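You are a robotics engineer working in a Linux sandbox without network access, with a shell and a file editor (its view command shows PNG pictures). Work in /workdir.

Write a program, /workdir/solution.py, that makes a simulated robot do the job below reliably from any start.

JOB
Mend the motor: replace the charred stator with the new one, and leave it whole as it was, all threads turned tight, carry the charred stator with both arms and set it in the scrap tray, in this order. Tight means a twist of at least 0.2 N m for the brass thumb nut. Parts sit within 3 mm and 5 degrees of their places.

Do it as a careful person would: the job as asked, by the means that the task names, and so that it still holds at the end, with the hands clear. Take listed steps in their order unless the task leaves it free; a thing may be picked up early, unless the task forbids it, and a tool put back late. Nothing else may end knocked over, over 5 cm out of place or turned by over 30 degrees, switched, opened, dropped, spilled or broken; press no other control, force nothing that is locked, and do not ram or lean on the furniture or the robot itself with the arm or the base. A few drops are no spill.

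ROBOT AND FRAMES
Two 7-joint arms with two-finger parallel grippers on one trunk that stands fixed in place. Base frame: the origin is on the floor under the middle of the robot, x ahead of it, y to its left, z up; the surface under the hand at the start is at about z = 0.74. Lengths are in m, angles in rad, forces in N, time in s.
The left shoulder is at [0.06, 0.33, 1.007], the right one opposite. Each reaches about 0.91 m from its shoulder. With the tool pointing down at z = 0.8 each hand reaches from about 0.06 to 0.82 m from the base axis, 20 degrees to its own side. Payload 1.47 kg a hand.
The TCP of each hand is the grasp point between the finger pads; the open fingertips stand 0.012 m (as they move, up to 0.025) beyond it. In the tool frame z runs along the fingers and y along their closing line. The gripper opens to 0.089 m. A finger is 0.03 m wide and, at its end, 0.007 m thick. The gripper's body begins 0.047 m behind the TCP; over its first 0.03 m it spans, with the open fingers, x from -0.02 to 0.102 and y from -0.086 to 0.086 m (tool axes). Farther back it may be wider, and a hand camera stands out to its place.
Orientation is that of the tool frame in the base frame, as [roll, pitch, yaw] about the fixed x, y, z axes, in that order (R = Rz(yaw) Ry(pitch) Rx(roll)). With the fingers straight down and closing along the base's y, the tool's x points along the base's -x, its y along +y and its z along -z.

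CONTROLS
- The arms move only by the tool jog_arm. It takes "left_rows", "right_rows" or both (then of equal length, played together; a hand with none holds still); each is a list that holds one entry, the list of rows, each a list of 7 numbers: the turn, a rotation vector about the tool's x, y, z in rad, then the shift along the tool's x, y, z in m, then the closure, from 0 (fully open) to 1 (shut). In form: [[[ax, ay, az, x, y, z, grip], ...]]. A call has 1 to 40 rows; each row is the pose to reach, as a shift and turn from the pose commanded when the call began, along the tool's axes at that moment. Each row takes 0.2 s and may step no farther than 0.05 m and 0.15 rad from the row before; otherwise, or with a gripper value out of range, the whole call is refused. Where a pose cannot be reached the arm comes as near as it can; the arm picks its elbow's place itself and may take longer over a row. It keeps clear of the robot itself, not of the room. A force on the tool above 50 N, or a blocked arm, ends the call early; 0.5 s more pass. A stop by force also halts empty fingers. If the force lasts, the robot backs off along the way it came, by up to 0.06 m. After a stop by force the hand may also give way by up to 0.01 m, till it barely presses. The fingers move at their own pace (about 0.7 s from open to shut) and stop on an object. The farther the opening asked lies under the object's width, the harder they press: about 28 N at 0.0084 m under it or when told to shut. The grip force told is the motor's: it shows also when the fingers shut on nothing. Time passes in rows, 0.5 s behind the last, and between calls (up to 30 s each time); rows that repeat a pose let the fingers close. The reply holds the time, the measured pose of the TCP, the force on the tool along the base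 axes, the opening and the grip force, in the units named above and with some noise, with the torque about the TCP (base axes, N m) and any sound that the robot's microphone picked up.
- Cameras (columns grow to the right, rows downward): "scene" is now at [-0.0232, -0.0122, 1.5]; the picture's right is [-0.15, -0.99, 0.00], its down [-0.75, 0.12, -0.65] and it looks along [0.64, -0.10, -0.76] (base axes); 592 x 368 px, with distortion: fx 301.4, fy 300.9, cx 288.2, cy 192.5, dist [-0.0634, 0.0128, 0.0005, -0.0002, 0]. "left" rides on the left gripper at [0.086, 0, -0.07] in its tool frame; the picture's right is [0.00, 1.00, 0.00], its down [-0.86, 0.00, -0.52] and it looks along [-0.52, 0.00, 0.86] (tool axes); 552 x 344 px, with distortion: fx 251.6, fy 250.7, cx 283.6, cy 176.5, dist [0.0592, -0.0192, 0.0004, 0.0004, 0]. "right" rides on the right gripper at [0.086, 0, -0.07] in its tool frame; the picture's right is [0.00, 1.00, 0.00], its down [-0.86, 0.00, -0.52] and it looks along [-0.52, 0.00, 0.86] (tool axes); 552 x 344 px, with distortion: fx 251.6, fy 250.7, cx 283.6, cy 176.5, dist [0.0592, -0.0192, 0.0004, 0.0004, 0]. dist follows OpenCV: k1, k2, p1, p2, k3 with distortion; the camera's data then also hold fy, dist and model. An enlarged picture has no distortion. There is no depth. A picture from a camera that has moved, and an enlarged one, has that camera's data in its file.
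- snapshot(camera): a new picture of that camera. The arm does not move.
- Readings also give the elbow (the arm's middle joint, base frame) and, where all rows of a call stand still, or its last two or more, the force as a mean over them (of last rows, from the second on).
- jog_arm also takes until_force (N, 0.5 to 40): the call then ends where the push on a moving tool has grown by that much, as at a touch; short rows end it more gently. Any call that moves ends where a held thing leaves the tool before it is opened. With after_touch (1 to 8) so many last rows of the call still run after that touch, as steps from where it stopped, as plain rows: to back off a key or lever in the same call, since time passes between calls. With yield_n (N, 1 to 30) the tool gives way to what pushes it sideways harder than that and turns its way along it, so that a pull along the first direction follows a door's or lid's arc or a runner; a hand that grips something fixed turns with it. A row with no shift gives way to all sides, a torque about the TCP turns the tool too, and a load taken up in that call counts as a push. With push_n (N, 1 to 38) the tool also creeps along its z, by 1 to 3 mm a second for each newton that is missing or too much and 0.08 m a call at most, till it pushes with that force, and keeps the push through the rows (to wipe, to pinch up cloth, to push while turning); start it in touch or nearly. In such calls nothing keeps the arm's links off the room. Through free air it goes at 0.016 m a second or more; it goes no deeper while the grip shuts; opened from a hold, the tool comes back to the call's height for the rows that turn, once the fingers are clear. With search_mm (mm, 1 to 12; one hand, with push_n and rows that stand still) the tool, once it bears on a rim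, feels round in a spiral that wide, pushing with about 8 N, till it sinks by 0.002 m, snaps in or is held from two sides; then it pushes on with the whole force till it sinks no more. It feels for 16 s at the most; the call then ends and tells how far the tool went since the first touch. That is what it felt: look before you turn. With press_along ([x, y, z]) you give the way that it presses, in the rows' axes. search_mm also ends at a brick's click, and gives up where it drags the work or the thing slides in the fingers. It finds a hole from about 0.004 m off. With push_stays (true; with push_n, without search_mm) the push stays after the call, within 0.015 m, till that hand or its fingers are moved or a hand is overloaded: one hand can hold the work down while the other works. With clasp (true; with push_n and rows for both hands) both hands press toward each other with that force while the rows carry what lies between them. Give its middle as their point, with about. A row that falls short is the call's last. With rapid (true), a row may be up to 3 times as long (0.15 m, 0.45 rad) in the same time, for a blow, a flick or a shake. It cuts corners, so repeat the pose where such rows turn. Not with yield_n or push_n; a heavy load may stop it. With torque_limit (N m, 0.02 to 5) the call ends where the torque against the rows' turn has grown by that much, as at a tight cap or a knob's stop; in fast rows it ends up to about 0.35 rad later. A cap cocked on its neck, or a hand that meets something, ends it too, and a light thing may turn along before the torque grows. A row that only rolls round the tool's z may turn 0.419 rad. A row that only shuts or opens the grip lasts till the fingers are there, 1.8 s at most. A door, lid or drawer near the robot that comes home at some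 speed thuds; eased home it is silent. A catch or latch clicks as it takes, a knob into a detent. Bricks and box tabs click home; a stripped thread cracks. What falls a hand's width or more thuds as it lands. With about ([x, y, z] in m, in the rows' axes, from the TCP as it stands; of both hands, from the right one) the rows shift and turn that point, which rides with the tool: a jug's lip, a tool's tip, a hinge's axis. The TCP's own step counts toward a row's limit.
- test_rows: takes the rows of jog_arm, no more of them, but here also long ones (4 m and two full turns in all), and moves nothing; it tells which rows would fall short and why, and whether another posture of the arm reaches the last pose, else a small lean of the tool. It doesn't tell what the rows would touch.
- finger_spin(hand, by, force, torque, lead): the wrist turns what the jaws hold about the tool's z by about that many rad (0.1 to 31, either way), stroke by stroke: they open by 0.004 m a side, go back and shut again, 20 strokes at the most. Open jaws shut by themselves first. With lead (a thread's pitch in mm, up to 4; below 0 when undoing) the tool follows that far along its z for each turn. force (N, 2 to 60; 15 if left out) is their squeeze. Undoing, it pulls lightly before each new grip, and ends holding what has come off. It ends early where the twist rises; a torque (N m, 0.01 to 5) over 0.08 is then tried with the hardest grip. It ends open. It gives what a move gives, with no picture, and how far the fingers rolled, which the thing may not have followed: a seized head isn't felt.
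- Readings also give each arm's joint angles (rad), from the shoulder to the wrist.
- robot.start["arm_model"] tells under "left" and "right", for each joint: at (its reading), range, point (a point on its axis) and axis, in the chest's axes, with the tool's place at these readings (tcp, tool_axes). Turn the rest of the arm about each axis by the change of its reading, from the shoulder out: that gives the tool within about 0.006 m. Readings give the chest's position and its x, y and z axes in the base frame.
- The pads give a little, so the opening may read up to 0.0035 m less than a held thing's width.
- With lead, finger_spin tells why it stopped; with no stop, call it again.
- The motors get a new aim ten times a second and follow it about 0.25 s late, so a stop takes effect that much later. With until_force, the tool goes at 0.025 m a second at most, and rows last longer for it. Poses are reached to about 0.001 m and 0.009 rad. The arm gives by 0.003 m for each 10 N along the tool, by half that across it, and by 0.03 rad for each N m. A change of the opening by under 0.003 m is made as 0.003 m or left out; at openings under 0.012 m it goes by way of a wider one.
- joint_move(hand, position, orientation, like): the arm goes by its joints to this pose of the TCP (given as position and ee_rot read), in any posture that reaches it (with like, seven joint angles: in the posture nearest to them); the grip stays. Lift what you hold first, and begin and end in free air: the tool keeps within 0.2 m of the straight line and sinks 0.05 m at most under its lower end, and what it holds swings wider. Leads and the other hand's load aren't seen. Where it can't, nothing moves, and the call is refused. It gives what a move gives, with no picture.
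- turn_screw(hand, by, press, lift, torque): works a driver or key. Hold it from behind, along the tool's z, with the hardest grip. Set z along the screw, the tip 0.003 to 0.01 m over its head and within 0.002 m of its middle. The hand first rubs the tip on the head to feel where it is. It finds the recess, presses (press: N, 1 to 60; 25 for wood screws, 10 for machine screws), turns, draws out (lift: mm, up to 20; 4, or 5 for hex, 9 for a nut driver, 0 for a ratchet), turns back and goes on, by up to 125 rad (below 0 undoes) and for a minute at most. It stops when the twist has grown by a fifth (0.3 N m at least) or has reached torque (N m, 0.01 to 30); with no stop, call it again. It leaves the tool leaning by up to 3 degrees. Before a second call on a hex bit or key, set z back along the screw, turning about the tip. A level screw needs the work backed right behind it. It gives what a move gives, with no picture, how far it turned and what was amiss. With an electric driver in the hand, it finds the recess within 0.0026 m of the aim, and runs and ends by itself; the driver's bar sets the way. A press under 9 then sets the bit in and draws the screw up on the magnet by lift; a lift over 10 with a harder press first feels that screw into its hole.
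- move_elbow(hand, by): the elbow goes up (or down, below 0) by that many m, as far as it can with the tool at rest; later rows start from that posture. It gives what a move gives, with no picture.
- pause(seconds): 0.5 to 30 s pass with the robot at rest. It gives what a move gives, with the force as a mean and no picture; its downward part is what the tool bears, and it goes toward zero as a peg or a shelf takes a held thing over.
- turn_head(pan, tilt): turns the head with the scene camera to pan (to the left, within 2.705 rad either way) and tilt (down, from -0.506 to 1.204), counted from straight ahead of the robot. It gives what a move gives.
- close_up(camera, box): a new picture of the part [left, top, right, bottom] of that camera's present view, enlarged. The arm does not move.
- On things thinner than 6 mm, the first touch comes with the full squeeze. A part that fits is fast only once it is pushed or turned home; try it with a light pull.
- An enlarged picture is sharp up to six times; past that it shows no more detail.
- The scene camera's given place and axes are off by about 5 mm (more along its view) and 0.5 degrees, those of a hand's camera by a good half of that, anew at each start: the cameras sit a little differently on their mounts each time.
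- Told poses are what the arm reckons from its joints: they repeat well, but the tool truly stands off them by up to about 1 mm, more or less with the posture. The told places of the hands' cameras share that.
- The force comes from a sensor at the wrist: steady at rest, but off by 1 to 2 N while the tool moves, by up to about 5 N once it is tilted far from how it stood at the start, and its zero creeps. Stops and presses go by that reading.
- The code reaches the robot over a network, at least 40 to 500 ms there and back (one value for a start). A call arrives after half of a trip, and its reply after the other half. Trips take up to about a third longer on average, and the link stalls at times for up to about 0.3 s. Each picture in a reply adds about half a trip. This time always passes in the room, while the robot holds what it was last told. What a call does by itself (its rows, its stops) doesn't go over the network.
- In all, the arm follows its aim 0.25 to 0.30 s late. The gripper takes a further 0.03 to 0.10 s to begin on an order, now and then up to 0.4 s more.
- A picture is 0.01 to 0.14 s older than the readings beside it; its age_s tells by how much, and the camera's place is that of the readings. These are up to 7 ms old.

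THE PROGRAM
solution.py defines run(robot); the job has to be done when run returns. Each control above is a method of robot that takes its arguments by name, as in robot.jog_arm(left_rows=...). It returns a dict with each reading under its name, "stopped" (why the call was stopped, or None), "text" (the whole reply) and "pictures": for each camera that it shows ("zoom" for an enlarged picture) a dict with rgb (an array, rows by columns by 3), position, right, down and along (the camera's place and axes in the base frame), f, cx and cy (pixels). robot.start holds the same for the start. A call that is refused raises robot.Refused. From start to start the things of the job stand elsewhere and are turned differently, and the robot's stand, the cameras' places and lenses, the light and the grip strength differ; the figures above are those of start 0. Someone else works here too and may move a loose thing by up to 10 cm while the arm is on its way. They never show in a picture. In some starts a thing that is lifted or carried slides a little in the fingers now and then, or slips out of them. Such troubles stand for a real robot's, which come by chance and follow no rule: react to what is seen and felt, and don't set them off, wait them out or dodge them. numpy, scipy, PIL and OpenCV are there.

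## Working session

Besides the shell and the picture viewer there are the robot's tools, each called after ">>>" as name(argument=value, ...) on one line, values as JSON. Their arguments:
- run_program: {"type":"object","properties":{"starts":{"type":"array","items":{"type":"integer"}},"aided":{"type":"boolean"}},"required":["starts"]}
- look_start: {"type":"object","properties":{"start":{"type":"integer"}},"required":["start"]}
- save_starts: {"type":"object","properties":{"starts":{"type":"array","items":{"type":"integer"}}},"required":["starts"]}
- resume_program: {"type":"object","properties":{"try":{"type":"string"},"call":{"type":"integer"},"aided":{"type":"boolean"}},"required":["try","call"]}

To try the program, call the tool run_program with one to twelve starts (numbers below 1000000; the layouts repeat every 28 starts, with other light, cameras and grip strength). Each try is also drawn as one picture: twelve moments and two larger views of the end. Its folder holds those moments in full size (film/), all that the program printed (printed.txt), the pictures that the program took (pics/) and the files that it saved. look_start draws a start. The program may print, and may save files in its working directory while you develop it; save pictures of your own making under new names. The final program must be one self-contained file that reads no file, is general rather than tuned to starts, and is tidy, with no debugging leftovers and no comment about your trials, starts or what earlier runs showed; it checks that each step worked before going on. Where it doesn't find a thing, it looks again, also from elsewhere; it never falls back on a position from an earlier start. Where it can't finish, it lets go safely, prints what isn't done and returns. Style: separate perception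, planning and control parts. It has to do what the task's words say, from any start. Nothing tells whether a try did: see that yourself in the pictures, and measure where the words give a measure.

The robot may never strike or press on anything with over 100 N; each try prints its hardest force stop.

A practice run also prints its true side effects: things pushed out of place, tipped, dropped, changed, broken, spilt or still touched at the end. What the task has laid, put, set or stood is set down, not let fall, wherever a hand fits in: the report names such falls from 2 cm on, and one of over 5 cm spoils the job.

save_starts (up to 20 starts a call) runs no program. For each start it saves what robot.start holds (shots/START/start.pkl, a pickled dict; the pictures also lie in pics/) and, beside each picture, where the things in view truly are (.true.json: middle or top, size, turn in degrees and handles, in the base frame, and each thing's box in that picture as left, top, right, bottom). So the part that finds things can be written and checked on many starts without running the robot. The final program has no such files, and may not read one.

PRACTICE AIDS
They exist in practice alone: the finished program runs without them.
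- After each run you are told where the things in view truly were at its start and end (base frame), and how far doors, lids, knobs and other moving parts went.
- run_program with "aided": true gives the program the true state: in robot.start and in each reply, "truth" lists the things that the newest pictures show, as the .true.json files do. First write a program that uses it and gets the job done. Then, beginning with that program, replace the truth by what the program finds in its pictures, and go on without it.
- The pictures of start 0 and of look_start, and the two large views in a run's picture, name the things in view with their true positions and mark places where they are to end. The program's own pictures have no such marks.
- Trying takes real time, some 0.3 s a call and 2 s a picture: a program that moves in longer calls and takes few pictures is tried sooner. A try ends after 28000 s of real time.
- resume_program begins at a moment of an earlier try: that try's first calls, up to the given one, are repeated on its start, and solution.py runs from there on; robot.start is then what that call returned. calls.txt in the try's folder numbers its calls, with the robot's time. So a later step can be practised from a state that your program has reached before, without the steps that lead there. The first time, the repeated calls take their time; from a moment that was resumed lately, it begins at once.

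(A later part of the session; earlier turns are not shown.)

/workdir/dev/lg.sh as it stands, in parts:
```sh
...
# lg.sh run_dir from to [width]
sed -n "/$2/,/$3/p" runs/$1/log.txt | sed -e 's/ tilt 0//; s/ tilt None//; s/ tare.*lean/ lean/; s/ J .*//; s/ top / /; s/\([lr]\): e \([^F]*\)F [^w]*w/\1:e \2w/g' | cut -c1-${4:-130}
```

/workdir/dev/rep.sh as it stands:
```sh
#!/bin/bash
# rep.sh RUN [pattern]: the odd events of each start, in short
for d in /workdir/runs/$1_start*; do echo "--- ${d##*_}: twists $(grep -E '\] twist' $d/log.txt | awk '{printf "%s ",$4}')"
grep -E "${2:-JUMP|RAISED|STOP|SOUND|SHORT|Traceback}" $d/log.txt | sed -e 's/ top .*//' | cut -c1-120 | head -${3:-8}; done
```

```bash
cd /workdir; dev/rep.sh 030 "JUMP.*(tilt [1-9][0-9]|stator|tray|housing)|RAISED|STOP|SOUND|SHORT|Traceback" 6
```

```text
--- start10: twists 
[213 t426] JUMP jog_arm brass thumb nut 661 -104 811 -> 650 -87 753 tilt 93
[213 t426] STOP stopped in row 5 (right hand): the held thing left the tool; the commanded pose is now the measured one
[213 t427] carry RAISED Slip('stopped in row 5 (right hand): the held thing left the tool')
[229 t456] take RAISED Slip("something is in the fingers' way")
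[243 t483] take RAISED Slip("something is in the fingers' way")
[261 t515] JUMP jog_arm brass thumb nut 590 -64 799 -> 541 -77 786 tilt 30
--- start11: twists 0.37 0.33 0.32 
[322 t716] JUMP jog_arm charred stator 655 -131 878 -> 489 30 879 tilt 1
[346 t770] JUMP jog_arm new stator 608 -410 814 -> 583 -348 814 tilt 0
[346 t770] JUMP jog_arm round stator blo 610 -411 755 -> 585 -351 755 tilt 0
[368 t821] JUMP jog_arm new stator 582 -349 879 -> 653 -131 878 tilt 0
[842 t1746] JUMP jog_arm charred stator 488 29 846 -> 623 200 848 tilt 0
--- start12: twists 
[56 t94] JUMP jog_arm scrap tray 611 408 757 -> 594 372 757 tilt 0
--- start13: twists 0.3 0.365 0.305 
[326 t720] JUMP jog_arm charred stator 657 -130 878 -> 500 119 878 tilt 1
[350 t774] JUMP jog_arm new stator 617 -384 814 -> 596 -336 814 tilt 0
[350 t774] JUMP jog_arm round stator blo 618 -384 755 -> 598 -339 755 tilt 0
[372 t823] JUMP jog_arm new stator 600 -338 878 -> 656 -129 877 tilt 1
[924 t1892] JUMP jog_arm charred stator 499 117 846 -> 717 199 847 tilt 0
--- start14: twists 0.328 0.345 0.38 
[361 t805] JUMP jog_arm charred stator 655 -30 878 -> 500 105 879 tilt 0
[389 t876] JUMP jog_arm new stator 652 -239 878 -> 653 -31 879 tilt 0
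[870 t1838] JUMP jog_arm charred stator 499 106 847 -> 660 281 846 tilt 0
[887 t1882] JUMP jog_arm charred stator 660 281 804 -> 726 275 804 tilt 0
--- start2: twists 0.37 0.41 
[326 t638] JUMP jog_arm charred stator 654 -131 878 -> 500 121 880 tilt 1
[354 t701] JUMP jog_arm new stator 577 -348 879 -> 652 -130 879 tilt 0
[380 t750] JUMP jog_arm brass thumb nut 540 -44 754 -> 547 -31 755 tilt 13
[381 t750] JUMP jog_arm brass thumb nut 530 7 754 -> 574 24 752 tilt 90
[733 t1350] JUMP jog_arm brass thumb nut 489 -24 798 -> 451 14 1001 tilt 107
[741 t1369] STOP stopped in row 1 (right hand): the held thing left the tool; the commanded pose is now the measured one
--- start4: twists 0.367 0.4 0.325 
[343 t660] JUMP jog_arm charred stator 655 -80 878 -> 500 104 878 tilt 1
[366 t705] JUMP jog_arm new stator 642 -343 814 -> 631 -310 814 tilt 0
[366 t705] JUMP jog_arm round stator blo 643 -343 755 -> 632 -312 755 tilt 0
[388 t747] JUMP jog_arm new stator 634 -312 879 -> 654 -80 879 tilt 1
[842 t1519] JUMP jog_arm charred stator 499 104 847 -> 642 302 847 tilt 0
[857 t1559] JUMP jog_arm charred stator 641 301 804 -> 706 313 804 tilt 0
--- start6: twists 
[275 t531] JUMP jog_arm charred stator 603 -129 878 -> 444 122 879 tilt 0
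[278 t540] JUMP jog_arm charred stator 445 122 857 -> 446 121 800 tilt 0
--- start8: twists 
[56 t102] JUMP jog_arm scrap tray 680 403 757 -> 678 283 757 tilt 0
[270 t616] JUMP jog_arm brass thumb nut 500 -23 754 -> 549 -68 754 tilt 180
[270 t616] STOP stopped in row 1 (right hand): the held thing left the tool; the commanded pose is now the measured one
[270 t617] lower RAISED Slip('stopped in row 1 (right hand): the held thing left the tool')
[284 t641] take RAISED Slip("something is in the fingers' way")
[298 t664] take RAISED Slip("something is in the fingers' way")
--- start9: twists 0.433 0.395 0.375 
[326 t745] JUMP jog_arm charred stator 705 -131 878 -> 545 -25 878 tilt 1
[348 t799] JUMP jog_arm new stator 680 -380 814 -> 628 -311 814 tilt 0
[348 t799] JUMP jog_arm round stator blo 680 -380 755 -> 630 -313 755 tilt 0
[369 t850] JUMP jog_arm new stator 630 -315 875 -> 703 -132 875 tilt 1
[830 t1781] JUMP jog_arm charred stator 544 -26 846 -> 691 162 846 tilt 1
```

```bash
cd /workdir && f(){ grep -E "^\[($2) " runs/030_start$1/log.txt | sed -e 's/ tilt 0//; s/ tare.*lean/ lean/; s/ J .*//; s/ top / /; s/\([lr]\): e \([^F]*\)F /\1:e \2F /g; s/; the commanded.*//' | grep -v "move_el\|joint_m" | cut -c1-${3:-150}; echo; }; f 6 "27[2-9]" 170; f 12 "26[0-9]"; f 8 "26[7-9]|27[0-9]|28[0-4]"; f 10 "21[0-3]|22[0-9]|25[0-9]|26[0-5]"
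```

```text
[273 t528] weigh 17.16 602.0 -130.1 877.0 h 1.57 F -1.4 0.7 -17.2 l:e 0.3 0.4 -1.4 F 1.8 1.0 -11.7 w 14.8 g 22 r:e -0.9 0.3 -1.5 F -2.0 -0.2 -6.2 w 14.8 g 21
[274 t531] lift  602.0 -130.1 939.0 h 1.57 F -0.2 0.2 -16.6 l:e 0.8 0.6 -0.4 F 3.3 0.9 -11.7 w 14.8 g 22 r:e -0.2 0.2 -0.7 F -2.3 -0.7 -5.7 w 14.8 g 21
[275 t531] JUMP jog_arm charred stator 603 -129 878 -> 444 122 879
[275 t537] carry  444.4 120.9 939.0 h 1.57 F 0.2 -0.0 -16.4 l:e -0.3 0.8 0.5 F 2.9 -0.5 -10.5 w 14.8 g 22 r:e -1.2 -0.3 0.1 F -1.5 0.5 -6.7 w 14.8 g 22
[276 t538] lower 870.0 True 444.4 120.9 920.2 h 1.57 F -0.8 0.4 -16.5 l:e 0.4 0.5 -0.1 F 0.0 -0.2 -6.4 w 14.8 g 22 r:e -0.8 -0.7 0.1 F 0.4 0.6 -10.9 w 14.8 g 22
[277 t540] lower 720.2 True 444.4 120.9 919.4 h 1.57 F -0.3 0.5 -16.5 l:e 0.0 0.8 -0.1 F 1.2 0.2 -9.2 w 14.8 g 22 r:e -1.1 -0.3 -0.1 F -0.3 0.3 -8.1 w 14.8 g 22
[278 t540] JUMP jog_arm charred stator 445 122 857 -> 446 121 800
[279 t547] END

[261 t553] JUMP jog_arm brass thumb nut 451 66 799 -> 445 15 786
[261 t559] carry  445.5 15.8 813.0 h 0.73 F 0.1 -0.1 -0.8 r:e -0.9 -0.8 -0.1 F -0.1 -0.3 -0.4 w 23.7 g 26
[262 t562] lower 778.0 True 445.5 15.8 780.7 h 0.73 F 0.1 0.3 0.1 r:e -0.3 -0.4 -0.0 F -0.1 0.1 0.5 w 23.7 g 26
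[263 t563] lower 580.7 True 445.5 15.8 780.7 h 0.73 F 0.1 0.1 -0.1 r:e -0.3 -0.4 -0.0 F -0.1 -0.1 0.3 w 23.7 g 26
[265 t571] END

[267 t608] comes_free 1.0 608.3 -105.4 836.6 h 2.79 F -0.1 -0.2 -0.4 r:e -0.2 -0.0 0.5 F -0.7 0.1 -0.8 w 24.0 g 28
[269 t610] JUMP jog_arm brass thumb nut 500 -24 794 -> 499 -74 798
[269 t616] carry  499.5 -74.5 813.0 h 0.53 F -0.1 -0.1 -0.5 r:e -0.4 0.3 0.5 F -0.7 0.2 -0.9 w 24.0 g 28
[270 t616] JUMP jog_arm brass thumb nut 500 -23 754 -> 549 -68 754 tilt 180
[270 t616] STOP stopped in row 1 (right hand): the held thing left the tool
[270 t617] lower RAISED Slip('stopped in row 1 (right hand): the held thing left the tool') 499.1 -73.8 811.0 h 0.53 F -0.1 0.0 0.0 r:e 0.0 0.0 0.0 F 
[271 t620] ===== take off nut 3
[273 t623] stereo r NUT None  | nut0.03
[279 t631] stereo r UPTURNED_NUT 547.3 -69.2 769.2 off -0.6 -0.5 1.2 ~brass thu d -1.7 -1.2 z0.754 yaw 36.0 tilt 180 | upt0.79 upt0.81 upt0.80
[284 t641] take RAISED Slip("something is in the fingers' way") 547.3 -69.2 768.0 h 0.79 F -0.7 -0.2 0.1 r:e 0.6 0.3 -0.0 F -0.7 -0.2 0.1 w 30.4 g 0

[210 t422] stroke 661.4 -103.5 831.1 h 2.76 F 0.4 -0.2 -0.2 r:e -0.6 -0.4 0.3 F 0.8 0.3 -0.3 w 23.9 g 26 M -0.03
[211 t424] comes_free 1.0 661.4 -103.5 836.6 h 2.76 F 0.4 -0.2 -0.9 r:e -0.4 -0.2 -0.3 F 0.8 0.3 -1.0 w 23.9 g 26
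[213 t426] JUMP jog_arm brass thumb nut 661 -104 811 -> 650 -87 753 tilt 93
[213 t426] STOP stopped in row 5 (right hand): the held thing left the tool
[213 t427] carry RAISED Slip('stopped in row 5 (right hand): the held thing left the tool') 648.9 -101.9 924.5 h 2.53 F -0.2 -0.4 -0.3 r:e 0.0 0.0 0.0
[220 t440] stereo r UPTURNED_NUT None  | upt0.54 upt0.07
[222 t442] stereo r NUT None  | nut0.98 nut0.08
[229 t456] take RAISED Slip("something is in the fingers' way") 646.9 -84.2 758.5 h 2.16 F 0.2 -0.1 0.6 r:e 0.6 -0.2 0.2 F 0.2 -0.1 0.6 w 34.4 g 0
[250 t495] stereo r NUT None  | upt0.51 nut0.97 nut0.09
[260 t515] take 646.7 -84.3 758.5 h 2.16 F -5.6 -1.9 6.8 r:e -0.7 0.6 4.1 F -6.2 1.6 6.9 w 25.2 g 26 lean 0.00
[261 t515] JUMP jog_arm brass thumb nut 590 -64 799 -> 541 -77 786 tilt 30
[261 t520] carry  539.8 -74.1 803.5 h 1.49 F 1.0 -3.3 -0.7 r:e 0.6 -1.7 -0.9 F 0.4 0.2 -0.6 w 23.9 g 25
[262 t520] JUMP jog_arm brass thumb nut 541 -77 786 -> 540 -76 755 tilt 30
[262 t522] lower 768.5 True 539.8 -74.1 771.6 h 1.49 F 1.4 -3.0 -0.2 r:e 0.4 -1.3 0.1 F 0.8 0.5 -0.1 w 23.9 g 26
[263 t523] lower 571.6 True 539.8 -74.1 771.6 h 1.49 F 1.3 -3.1 -0.1 r:e 0.4 -1.3 0.1 F 0.7 0.4 0.0 w 23.9 g 26
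[264 t523] JUMP jog_arm brass thumb nut 540 -76 755 -> 545 -68 751 tilt 70
[265 t530] END
```

```bash
cd /workdir && wc -l src/*.py && cat src/00_head.py && cat src/20_plan.py
```

```text
   99 src/00_head.py
  341 src/10_see.py
  349 src/20_plan.py
  416 src/30_control.py
  550 src/40_job.py
 1755 total
"""Mend the fan motor: swap its charred stator for the new one and scrap the charred one.

The file has four parts: perception (pictures to places), planning (places to poses), control
(poses to robot calls) and the job, which runs the steps in their order and checks each one.
Lengths are in m, angles in rad, forces in N. Places are in the robot's base frame, and the place
of a round thing is the middle of its top.
"""
from contextlib import suppress
from dataclasses import dataclass, replace

import cv2
import numpy as np
from scipy.optimize import least_squares
from scipy.spatial.transform import Rotation

UP = np.array([0.0, 0.0, 1.0])
THIRD = 2 * np.pi / 3

# Sizes of the things. A name that ends in _Z is the height of a top above the floor.
TABLE_Z = 0.74
MOTOR_RADIUS, STUD_CIRCLE = 0.098, 0.088
RIM_Z, FLANGE_Z, BEARING_Z, STUD_Z = 0.793, 0.797, 0.810, 0.811
NUT_Z, HUB_Z, SHAFT_Z = 0.825, 0.829, 0.865
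NUT_HEIGHT, BEARING_HEIGHT, COVER_HEIGHT, STATOR_HEIGHT = 0.028, 0.011, 0.036, 0.12
HEAD_RADIUS, HEAD_HEIGHT, STEM_RADIUS = 0.012, 0.012, 0.0065  # of a thumb nut
STATOR_RADIUS, STATOR_WEIGHT, COVER_WEIGHT = 0.076, 17.0, 3.2
BLOCK_RADIUS, BLOCK_Z, BLOCK_LIFT = 0.045, 0.77, 0.014
TRAY_HALF, TRAY_WALL, TRAY_RIM_Z, TRAY_FLOOR_Z = 0.11, 0.003, 0.775, 0.744
LEAD, THREAD_TURN = 0.001 / (2 * np.pi), 40.0  # rise per rad, and the turn from loose to seated
TIGHT = 0.2  # N m


class Trouble(Exception):
    """A step that could not be done."""


def unit(angle):
    """The level unit vector with this bearing."""
    return np.array([np.cos(angle), np.sin(angle), 0.0])


def wrap(angle, period=2 * np.pi):
    return (angle + period / 2) % period - period / 2


def at_height(points, z):
    return np.asarray(points) * [1, 1, 0] + z * UP


def apart(a, b):
    """The level distance between points."""
    return np.linalg.norm((np.asarray(a) - b)[..., :2], axis=-1)


def direction(start, end):
    """The bearing of the way from start to end."""
    way = np.asarray(end) - start
    return np.arctan2(way[..., 1], way[..., 0])


def triad(centre, yaw, z):
    """The three places on the stud circle."""
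    return [at_height(centre + STUD_CIRCLE * unit(yaw + k * THIRD), z) for k in range(3)]


@dataclass(frozen=True)
class Nut:
    """A loose nut: its middle, and the way from its stem to its head."""

    middle: np.ndarray
    axis: np.ndarray

    @property
    def upright(self):
        return self.axis[2] > 0.5

    @property
    def lying(self):
        return abs(self.axis[2]) < 0.5


@dataclass(frozen=True)
class Tray:
    """The square tray; its yaw lies within 45 degrees of straight ahead."""

    middle: np.ndarray
    yaw: float

    @property
    def axes(self):
        """The normals of its far wall and of its left wall."""
        return np.array([unit(self.yaw), unit(self.yaw + np.pi / 2)])

    def distance(self, points):
        beyond = np.abs((np.asarray(points) - self.middle) @ self.axes.T) - TRAY_HALF
        return np.linalg.norm(np.maximum(beyond, 0), axis=-1)

    def slid(self, legs):
        return Tray(self.middle + np.asarray(legs) @ self.axes, self.yaw)


# ------------------------------------------------------------------------------------------------
# Planning
# ------------------------------------------------------------------------------------------------

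SIDE = {"left": 1, "right": -1}
OPEN = 0.089
REACH = 0.628  # from shoulder to wrist, a little short of a straight arm
WRIST_TURN = 2.85  # of the heading, either way from the arm's bearing
TRAVEL_Z = 0.935  # a hand at this height clears all that stands on the table
CAMERA, CAMERA_LEAN = np.array([0.086, 0.0, -0.07]), 0.54  # at this lean it looks straight down
STEM_BACK = 0.016  # from a lying nut's middle to that of fingers which hold only its stem
SEARCH = 0.14  # how far from its last place a thing is sought
FREE_SHIFT = 0.03  # what was moved no farther than this needs no putting back

# The gripper's knuckles, body and camera as balls in the tool frame: x, y, z, radius.
GRIPPER = np.array([[0, 0.04, -0.06, 0.022], [0, -0.04, -0.06, 0.022], [0, 0, -0.10, 0.04],
                    [0.05, 0, -0.072, 0.025], [0.085, 0, -0.072, 0.025], [0.085, 0, -0.10, 0.025]])


class Pose:
    """A pose of the tool. The camera stands out toward the heading, the fingers lean that way by
    lean, and roll turns the tool about the fingers' axis. The position may be many points."""

    def __init__(self, position, heading, lean=0.0, roll=0.0):
        self.position, self.angles = np.array(position, float), np.array([heading, lean, roll], float)
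        self.axes = Rotation.from_euler("ZYZ", [heading, np.pi - lean, np.pi + roll]).as_matrix()

    def shifted(self, shift):
        return Pose(self.position + shift, *self.angles)

    def backed(self, distance):
        return self.shifted(-distance * self.axes[:, 2])

    def blend(self, other, share):
        return Pose(self.position + share * (other.position - self.position),
                    *(self.angles + share * (other.angles - self.angles)))


def shoulder(hand):
    return np.array([0.06, 0.33 * SIDE[hand], 1.007])


def bearing(hand, points):
    return direction(shoulder(hand), points)


def stretch(hand, pose):
    """How far the wrist is from the shoulder at this pose; infinite where it cannot turn so far."""
    axis = pose.axes[:, 2]
    way = pose.position - 0.2468 * axis - shoulder(hand)
    length = np.hypot(way @ axis, np.linalg.norm(np.cross(way, axis), axis=-1) - 0.076)
    return np.where(np.abs(pose.angles[0] - bearing(hand, pose.position)) < WRIST_TURN, length, np.inf)


def within_reach(hand, pose, limit=REACH + 0.012):
    """The pose, drawn toward the shoulder if it lies too far out."""
    while limit < stretch(hand, pose) < np.inf:
        pose = pose.shifted(-0.002 * unit(bearing(hand, pose.position)))
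    return pose


def room(pose, opening, posts):
    """The gap between the gripper and the nearest post; a post is its top's middle and a radius.
    The fingers' corners may come 0.01 nearer than the rest."""
    corners = [[x, side * (opening / 2 + 0.007), 0.022, -0.01] for x in (-0.015, 0, 0.015) for side in (-1, 1)]
    balls = np.vstack([GRIPPER, corners])
    middles = pose.position + balls[:, :3] @ pose.axes.T
    gaps = [np.hypot(np.maximum(apart(middles, top) - radius, 0), np.maximum(middles[:, 2] - top[2], 0))
            - balls[:, 3] for top, radius in posts]
    return np.min(gaps, initial=1.0)


def look_pose(hand, target, rise=0.0, aside=0.0):
    """The pose at which the hand's camera looks straight down on the target, or beside it."""
    heading = bearing(hand, target)
    camera = at_height(target, max(target[2] + 0.165, 1.005) + rise) + aside * unit(heading + np.pi / 2)
    pose = Pose(camera, heading, CAMERA_LEAN)
    return within_reach(hand, pose.shifted(-pose.axes @ CAMERA), REACH)


def calibration_pose(hand, shaft, roll):
    """A pose that points the fingers at the motor, so that it stays in view at any roll."""
    poses = [Pose(at_height(shaft, HUB_Z), bearing(hand, shaft), lean, roll).backed(0.14)
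             for lean in np.arange(0.2, 0.75, 0.05)]
    return next((pose for pose in poses if stretch(hand, pose) < REACH), poses[-1])


@dataclass(frozen=True)
class Pinch:
    """How one hand holds an upright thing of this width, with the fingers down to this depth."""

    hand: str
    width: float
    depth: float
    lean: float = 0.0
    turn: float = 0.0  # of the hand's heading from the thing's
    gap: float = 0.006  # between each open finger and the thing

    @property
    def opening(self):
        return self.width + 2 * self.gap

    @property
    def beyond(self):
        """How far the tips of the shut fingers stand beyond the TCP."""
        return np.interp(self.width, [0.025, 0.045, 0.06, OPEN], [0.025, 0.0235, 0.021, 0.0123])

    def pose(self, top, heading):
        heading = heading + self.turn
        ahead = 0.015 * np.cos(self.lean) * np.clip(1.3 * self.lean, 0, 0.65)
        tips = top + ahead * unit(heading) + (0.015 * abs(np.sin(self.lean)) - self.depth) * UP
        return Pose(tips, heading, self.lean).backed(self.beyond)


NUT_PINCH = Pinch("right", 0.0245, 0.0155, gap=0.005)
STEM_PINCH = Pinch("right", 2 * STEM_RADIUS, 0.009, gap=0.009)
BEARING_PINCH = Pinch("right", 0.035, 0.009)
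COVER_PINCH = Pinch("left", 0.045, 0.018, gap=0.008)
SHAFT_PINCH = Pinch("right", 0.015, 0.04, gap=0.012)
BLOCK_PINCH = Pinch("right", 0.045, 0.0, gap=0.0)
WALL_PINCH = Pinch("left", TRAY_WALL, 0.014, gap=0.0065)


def both_hands(upper):
    """The grip in which both hands hold a stator's shaft from opposite sides, one over the other."""
    return tuple(replace(SHAFT_PINCH, hand=hand, turn=0.0 if hand == "left" else -np.pi,
                         depth=0.0306 if hand == upper else 0.0645,
                         lean=-np.pi / 4 if hand == upper else -np.pi / 6) for hand in SIDE)


BOTH_HEADINGS = np.radians(np.arange(45, 136, 5))


def effort(grip, places, heading):
    """The greatest stretch of an arm that holds a thing at each of these places in turn."""
    return np.max([stretch(pinch.hand, pinch.pose(top, heading)) for pinch in grip for top in places], 0)


def best_heading(grip, places, headings, posts=()):
    """The heading that keeps the arms in reach and the grippers off the posts, and its merit."""
    def merit(heading):
        spare = REACH - effort(grip, places, heading)
        gap = min(room(pinch.pose(places[0], heading).backed(back), pinch.opening, posts)
                  for pinch in grip for back in (0.0, 0.03, 0.06))
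        return 3 * min(spare, 0) + min(gap - 0.015, 0) + 0.02 * min(spare, 0.04) - 1e-5 * abs(heading - middle)

    middle = np.mean(headings)
    heading = max(headings, key=merit)
    return heading, merit(heading)


def free_heading(pinch, places, posts):
    """The best heading for one hand on a round thing."""
    return best_heading((pinch,), places, bearing(pinch.hand, places[0]) + np.linspace(-2.4, 2.4, 33), posts)[0]


def leaning(pinch, places, headings=None):
    """The pinch with the least lean that reaches all the places, at all the headings if given."""
    for lean in np.arange(0.0, 0.71, 0.05):
        pinch = replace(pinch, lean=lean)
        if all(effort((pinch,), [top], heading) < REACH for top in places
               for heading in headings or [bearing(pinch.hand, top)]):
            break
    return pinch


def nearer_hand(point):
    return min(SIDE, key=lambda hand: apart(shoulder(hand), point))


def other_hand(hand):
    return next(other for other in SIDE if other != hand)


def plan_strokes(nut, least=0.85):
    """The pinch that turns this nut, and the least and greatest heading of its strokes."""
    hand = nearer_hand(nut)
    ahead, places = bearing(hand, nut), [at_height(nut, NUT_Z + 0.02)]
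    pinch = leaning(replace(NUT_PINCH, hand=hand), places, [ahead - least, ahead + least])
    for half in np.arange(2.4, 0.3, -0.05):
        if max(effort((pinch,), places, ahead + side * half) for side in (-1, 1)) < REACH:
            break
    half = min(half, 1.0) if pinch.lean else half
    return pinch, ahead - half, ahead + half


def plan_lying(nut, pinch, back, turns, posts):
    """How a hand takes a lying nut from above, this far from its middle toward its stem, and the
    merit of that. The hand's heading is the stem's, with one of these turns added."""
    top = at_height(nut.middle - back * nut.axis, TABLE_Z + 0.003 + pinch.depth)
    plans = []
    for hand in SIDE:
        grip, ahead = (replace(pinch, hand=hand),), bearing(hand, top)
        headings = ahead + wrap(direction(nut.axis, 0.0) + np.array(turns) - ahead)
        plans.append((grip, top, *best_heading(grip, [top], headings, posts)))
    *plan, merit = max(plans, key=lambda p: p[-1])
    return plan, merit


def plan_handover(pinch, lying):
    """The giver's and the taker's grip, top and heading for a nut that is held by its stem. The nut
    is held level before the chest, and the taker comes at its head along its axis."""
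    face, toward = np.array([0.45, 0.0, 1.0]), -SIDE[pinch.hand] * np.pi / 2
    taker = replace(NUT_PINCH, hand=other_hand(pinch.hand), lean=np.pi / 2, depth=0.015, gap=0.008)
    if lying:  # it rested on its stem's end, with its head a little raised
        giver, heading = replace(pinch, lean=0.27), -toward
        held = [-STEM_BACK - NUT_HEIGHT / 2 + 0.001, 0.0, pinch.beyond - 0.012]
    else:
        giver, heading = replace(pinch, lean=np.pi / 2), toward
        held = [0.0, 0.0, pinch.beyond + NUT_HEIGHT - pinch.depth]
    pose = giver.pose(np.zeros(3), heading)
    return (((giver,), face - pose.position - pose.axes @ held, heading),
            ((taker,), face - HEAD_HEIGHT * unit(toward), -toward))


def plan_carry(start, goal, height, posts):
    """The two-hand grip for a stator's way from start to goal, and its heading at both ends."""
    plans = []
    for upper in SIDE:
        grip = both_hands(upper)
        (first, merit), (last, other) = [best_heading(grip, [top, at_height(top, height)], BOTH_HEADINGS, posts)
                                         for top in (start, goal)]
        plans.append((merit + other, grip, first, last))
    merit, *plan = max(plans, key=lambda p: p[0])
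    if merit < -0.05:
        raise Trouble("the hands cannot both reach the stator's shaft")
    return plan


def spiral(step, turns):
    """Level shifts to feel for a hole with, nearest first."""
    return [np.zeros(3)] + [ring * step * unit(2 * np.pi * k / (6 * ring))
                            for ring in range(1, turns + 1) for k in range(6 * ring)]


STAND_Z = TABLE_Z + STATOR_HEIGHT  # of a stator that stands on the table
SCRAP_Z = TRAY_FLOOR_Z + STATOR_HEIGHT
COVER_OFF_Z, BEARING_OFF_Z = SHAFT_Z + 0.012 + COVER_HEIGHT, SHAFT_Z + 0.008 + BEARING_HEIGHT
OVER_MOTOR_Z, OVER_TRAY_Z = STUD_Z + 0.008 + STATOR_HEIGHT, TRAY_RIM_Z + 0.012 + STATOR_HEIGHT


def two_hands_reach(points, low, high, moved=True):
    """Whether both hands reach a stator's shaft at these points, with more to spare if it has yet
    to be moved there."""
    places = [at_height(points, low), at_height(points, high)]
    efforts = [effort(both_hands(upper), places, heading) for upper in SIDE for heading in BOTH_HEADINGS]
    return np.min(efforts, 0) < np.where(moved, REACH - 0.003, REACH + 0.006)


def scrap_place(tray):
    """Where in the tray the stator goes: toward the right arm, which has the longer way."""
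    return at_height(tray.middle - 0.02 * tray.axes[1], SCRAP_Z)


class Bench:
    """What is known of the table: the things on it and the spots kept free for later steps."""

    def __init__(self, motor, stator, tray, depth):
        self.motor, self.yaw, self.tray, self.cover = motor, 0.0, tray, None
        self.depth, self.front = depth, motor[0] - depth  # of the table before the motor; its edge
        self.stators = {"new": stator}  # those outside the motor
        self.parked = {}  # nuts and the bearing
        self.kept = {}

    def posts(self, *without):
        """What a gripper could meet above the table, but for the things at the given places."""
        posts = [(at_height(self.motor, SHAFT_Z), 0.008), (at_height(self.motor, HUB_Z), 0.023),
                 (at_height(self.motor, BEARING_Z), 0.075), (at_height(self.motor, FLANGE_Z), MOTOR_RADIUS)]
        posts += [(at_height(stud, STUD_Z if index in self.parked else NUT_Z), 0.012)
                  for index, stud in enumerate(triad(self.motor, self.yaw, 0.0))]
        for top in self.stators.values():
            posts += [(top, 0.008), (top - 0.07 * UP, STATOR_RADIUS)]
        posts += [(top, 0.015) for top in self.parked.values()]
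        posts += [(at_height(self.tray.middle + (TRAY_HALF - 0.01) * side + along * np.cross(UP, side), TRAY_RIM_Z), 0.011)
                  for side in (*self.tray.axes, *-self.tray.axes) for along in np.linspace(-0.1, 0.1, 15)]
        return [post for post in posts if all(apart(post[0], place) > 0.01 for place in without)]

    def note_stud(self, place):
        """The motor stands loose, and work on a nut may turn it a little."""
        self.yaw += wrap(direction(self.motor, place) - self.yaw, THIRD)

    def on_table(self, points):
        """How far the points lie behind the table's front edge."""
        return points[..., 0] - self.front

    def tray_moves(self, discs):
        """All slides of the tray, along its two axes in turn, that bring it in reach of both hands."""
        ticks = [0.01 * k for k in range(-18, 11) if abs(k) != 1]
        moves = np.array([[a, b] for a in ticks for b in ticks])
        places = np.array([scrap_place(self.tray.slid(legs)) for legs in moves])
        for legs, reached in zip(moves, two_hands_reach(places, SCRAP_Z, OVER_TRAY_Z, moves.any(1))):
            way = [self.tray.slid(legs * share) for share in ((0.5, 0), (1, 0), (1, 0.5), (1, 1))]
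            corner = TRAY_HALF * np.abs(self.tray.axes[:, 0]).sum()
            gap = min([min(tray.distance(top) - radius for top, radius in discs) for tray in way]
                      + [self.on_table(tray.middle) - corner + 0.04 for tray in way])
            if reached:
                yield legs, gap

    def plan_tray(self):
        """The slide of the tray, and with it a spot where the charred stator can wait."""
        if "charred" in self.stators:
            spots = self.stators["charred"][None]
            discs, free = [(self.motor, MOTOR_RADIUS), (spots[0], STATOR_RADIUS)], np.ones(1)
        else:
            spots = level_grid(at_height(self.motor, STAND_Z) + [-0.13, 0.1, 0], 0.15, 0.005).reshape(-1, 3)
            spots = spots[(spots[:, 0] < self.motor[0] - 0.03) & two_hands_reach(spots, STAND_Z, OVER_MOTOR_Z)]
            free = np.minimum(apart(spots, self.motor) - MOTOR_RADIUS - STATOR_RADIUS, self.on_table(spots) - 0.01)
            free = np.minimum(free, apart(spots, self.stators["new"]) - 2 * STATOR_RADIUS - 0.1)
            discs = [(self.motor, MOTOR_RADIUS)]
        plans = []
        for legs, gap in self.tray_moves(discs):
            gaps = np.minimum(free, self.tray.slid(legs).distance(spots) - STATOR_RADIUS)
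            best = np.argmax(np.minimum(gaps, 0.025) + 0.002 * spots[:, 1])
            cost = 0.04 * np.linalg.norm(legs) + 0.002 * np.count_nonzero(legs)
            plans.append((min(gap, gaps[best], 0.02) - cost, legs, spots[best]))
        if not plans:
            raise Trouble("the tray cannot be brought in reach of both hands")
        return max(plans, key=lambda plan: plan[0])[1:]

    def plan_stage(self):
        """The nearest spot at which both hands reach the new stator; its own if they do there."""
        start = self.stators["new"]
        if two_hands_reach(start, start[2], OVER_MOTOR_Z, moved=False):
            return start
        spots = level_grid(start, 0.3, 0.005).reshape(-1, 3)
        reached = two_hands_reach(spots, start[2], OVER_MOTOR_Z)
        discs = [(self.motor, MOTOR_RADIUS + 0.005)] + [(top, 0.018) for top in self.parked.values()]
        discs += [(top, STATOR_RADIUS) for name, top in self.stators.items() if name != "new"]
        gap = self.on_table(spots) - BLOCK_RADIUS
        for share in (0.4, 0.7, 1.0):
            for top, radius in discs:
                gap = np.minimum(gap, apart(start + share * (spots - start), top) - radius - STATOR_RADIUS)
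        return spots[np.argmax(np.minimum(gap, 0.015) - 0.1 * apart(spots, start) + reached)]

    def plan_park(self, pinches, height):
        """A free spot before the motor, in reach of these pinches, for a small part of this height."""
        spots = level_grid(at_height(self.motor, TABLE_Z + height), 0.34, 0.005).reshape(-1, 3)
        spots = spots[(spots[:, 0] < self.motor[0] - 0.11) & (self.on_table(spots) > 0.028)]
        discs = [(self.motor, MOTOR_RADIUS)] + [(top, 0.008) for top in self.parked.values()]
        discs += [(top, STATOR_RADIUS) for top in (*self.stators.values(), *self.kept.values())]
        gap = np.min([apart(spots, top) - radius for top, radius in discs] + [self.tray.distance(spots)], 0)
        merit = np.minimum(gap, 0.042) - 0.02 * apart(spots, self.kept["charred"])
        for pinch in pinches:
            cramped = np.maximum(0.47 - apart(spots, shoulder(pinch.hand)), 0)
            merit -= 0.1 * (cramped + np.maximum(-SIDE[pinch.hand] * spots[:, 1] - 0.13, 0))
        return next(spot for spot in spots[np.argsort(-merit)]
                    if all(effort((pinch,), [spot], bearing(pinch.hand, spot)) < REACH for pinch in pinches))
```

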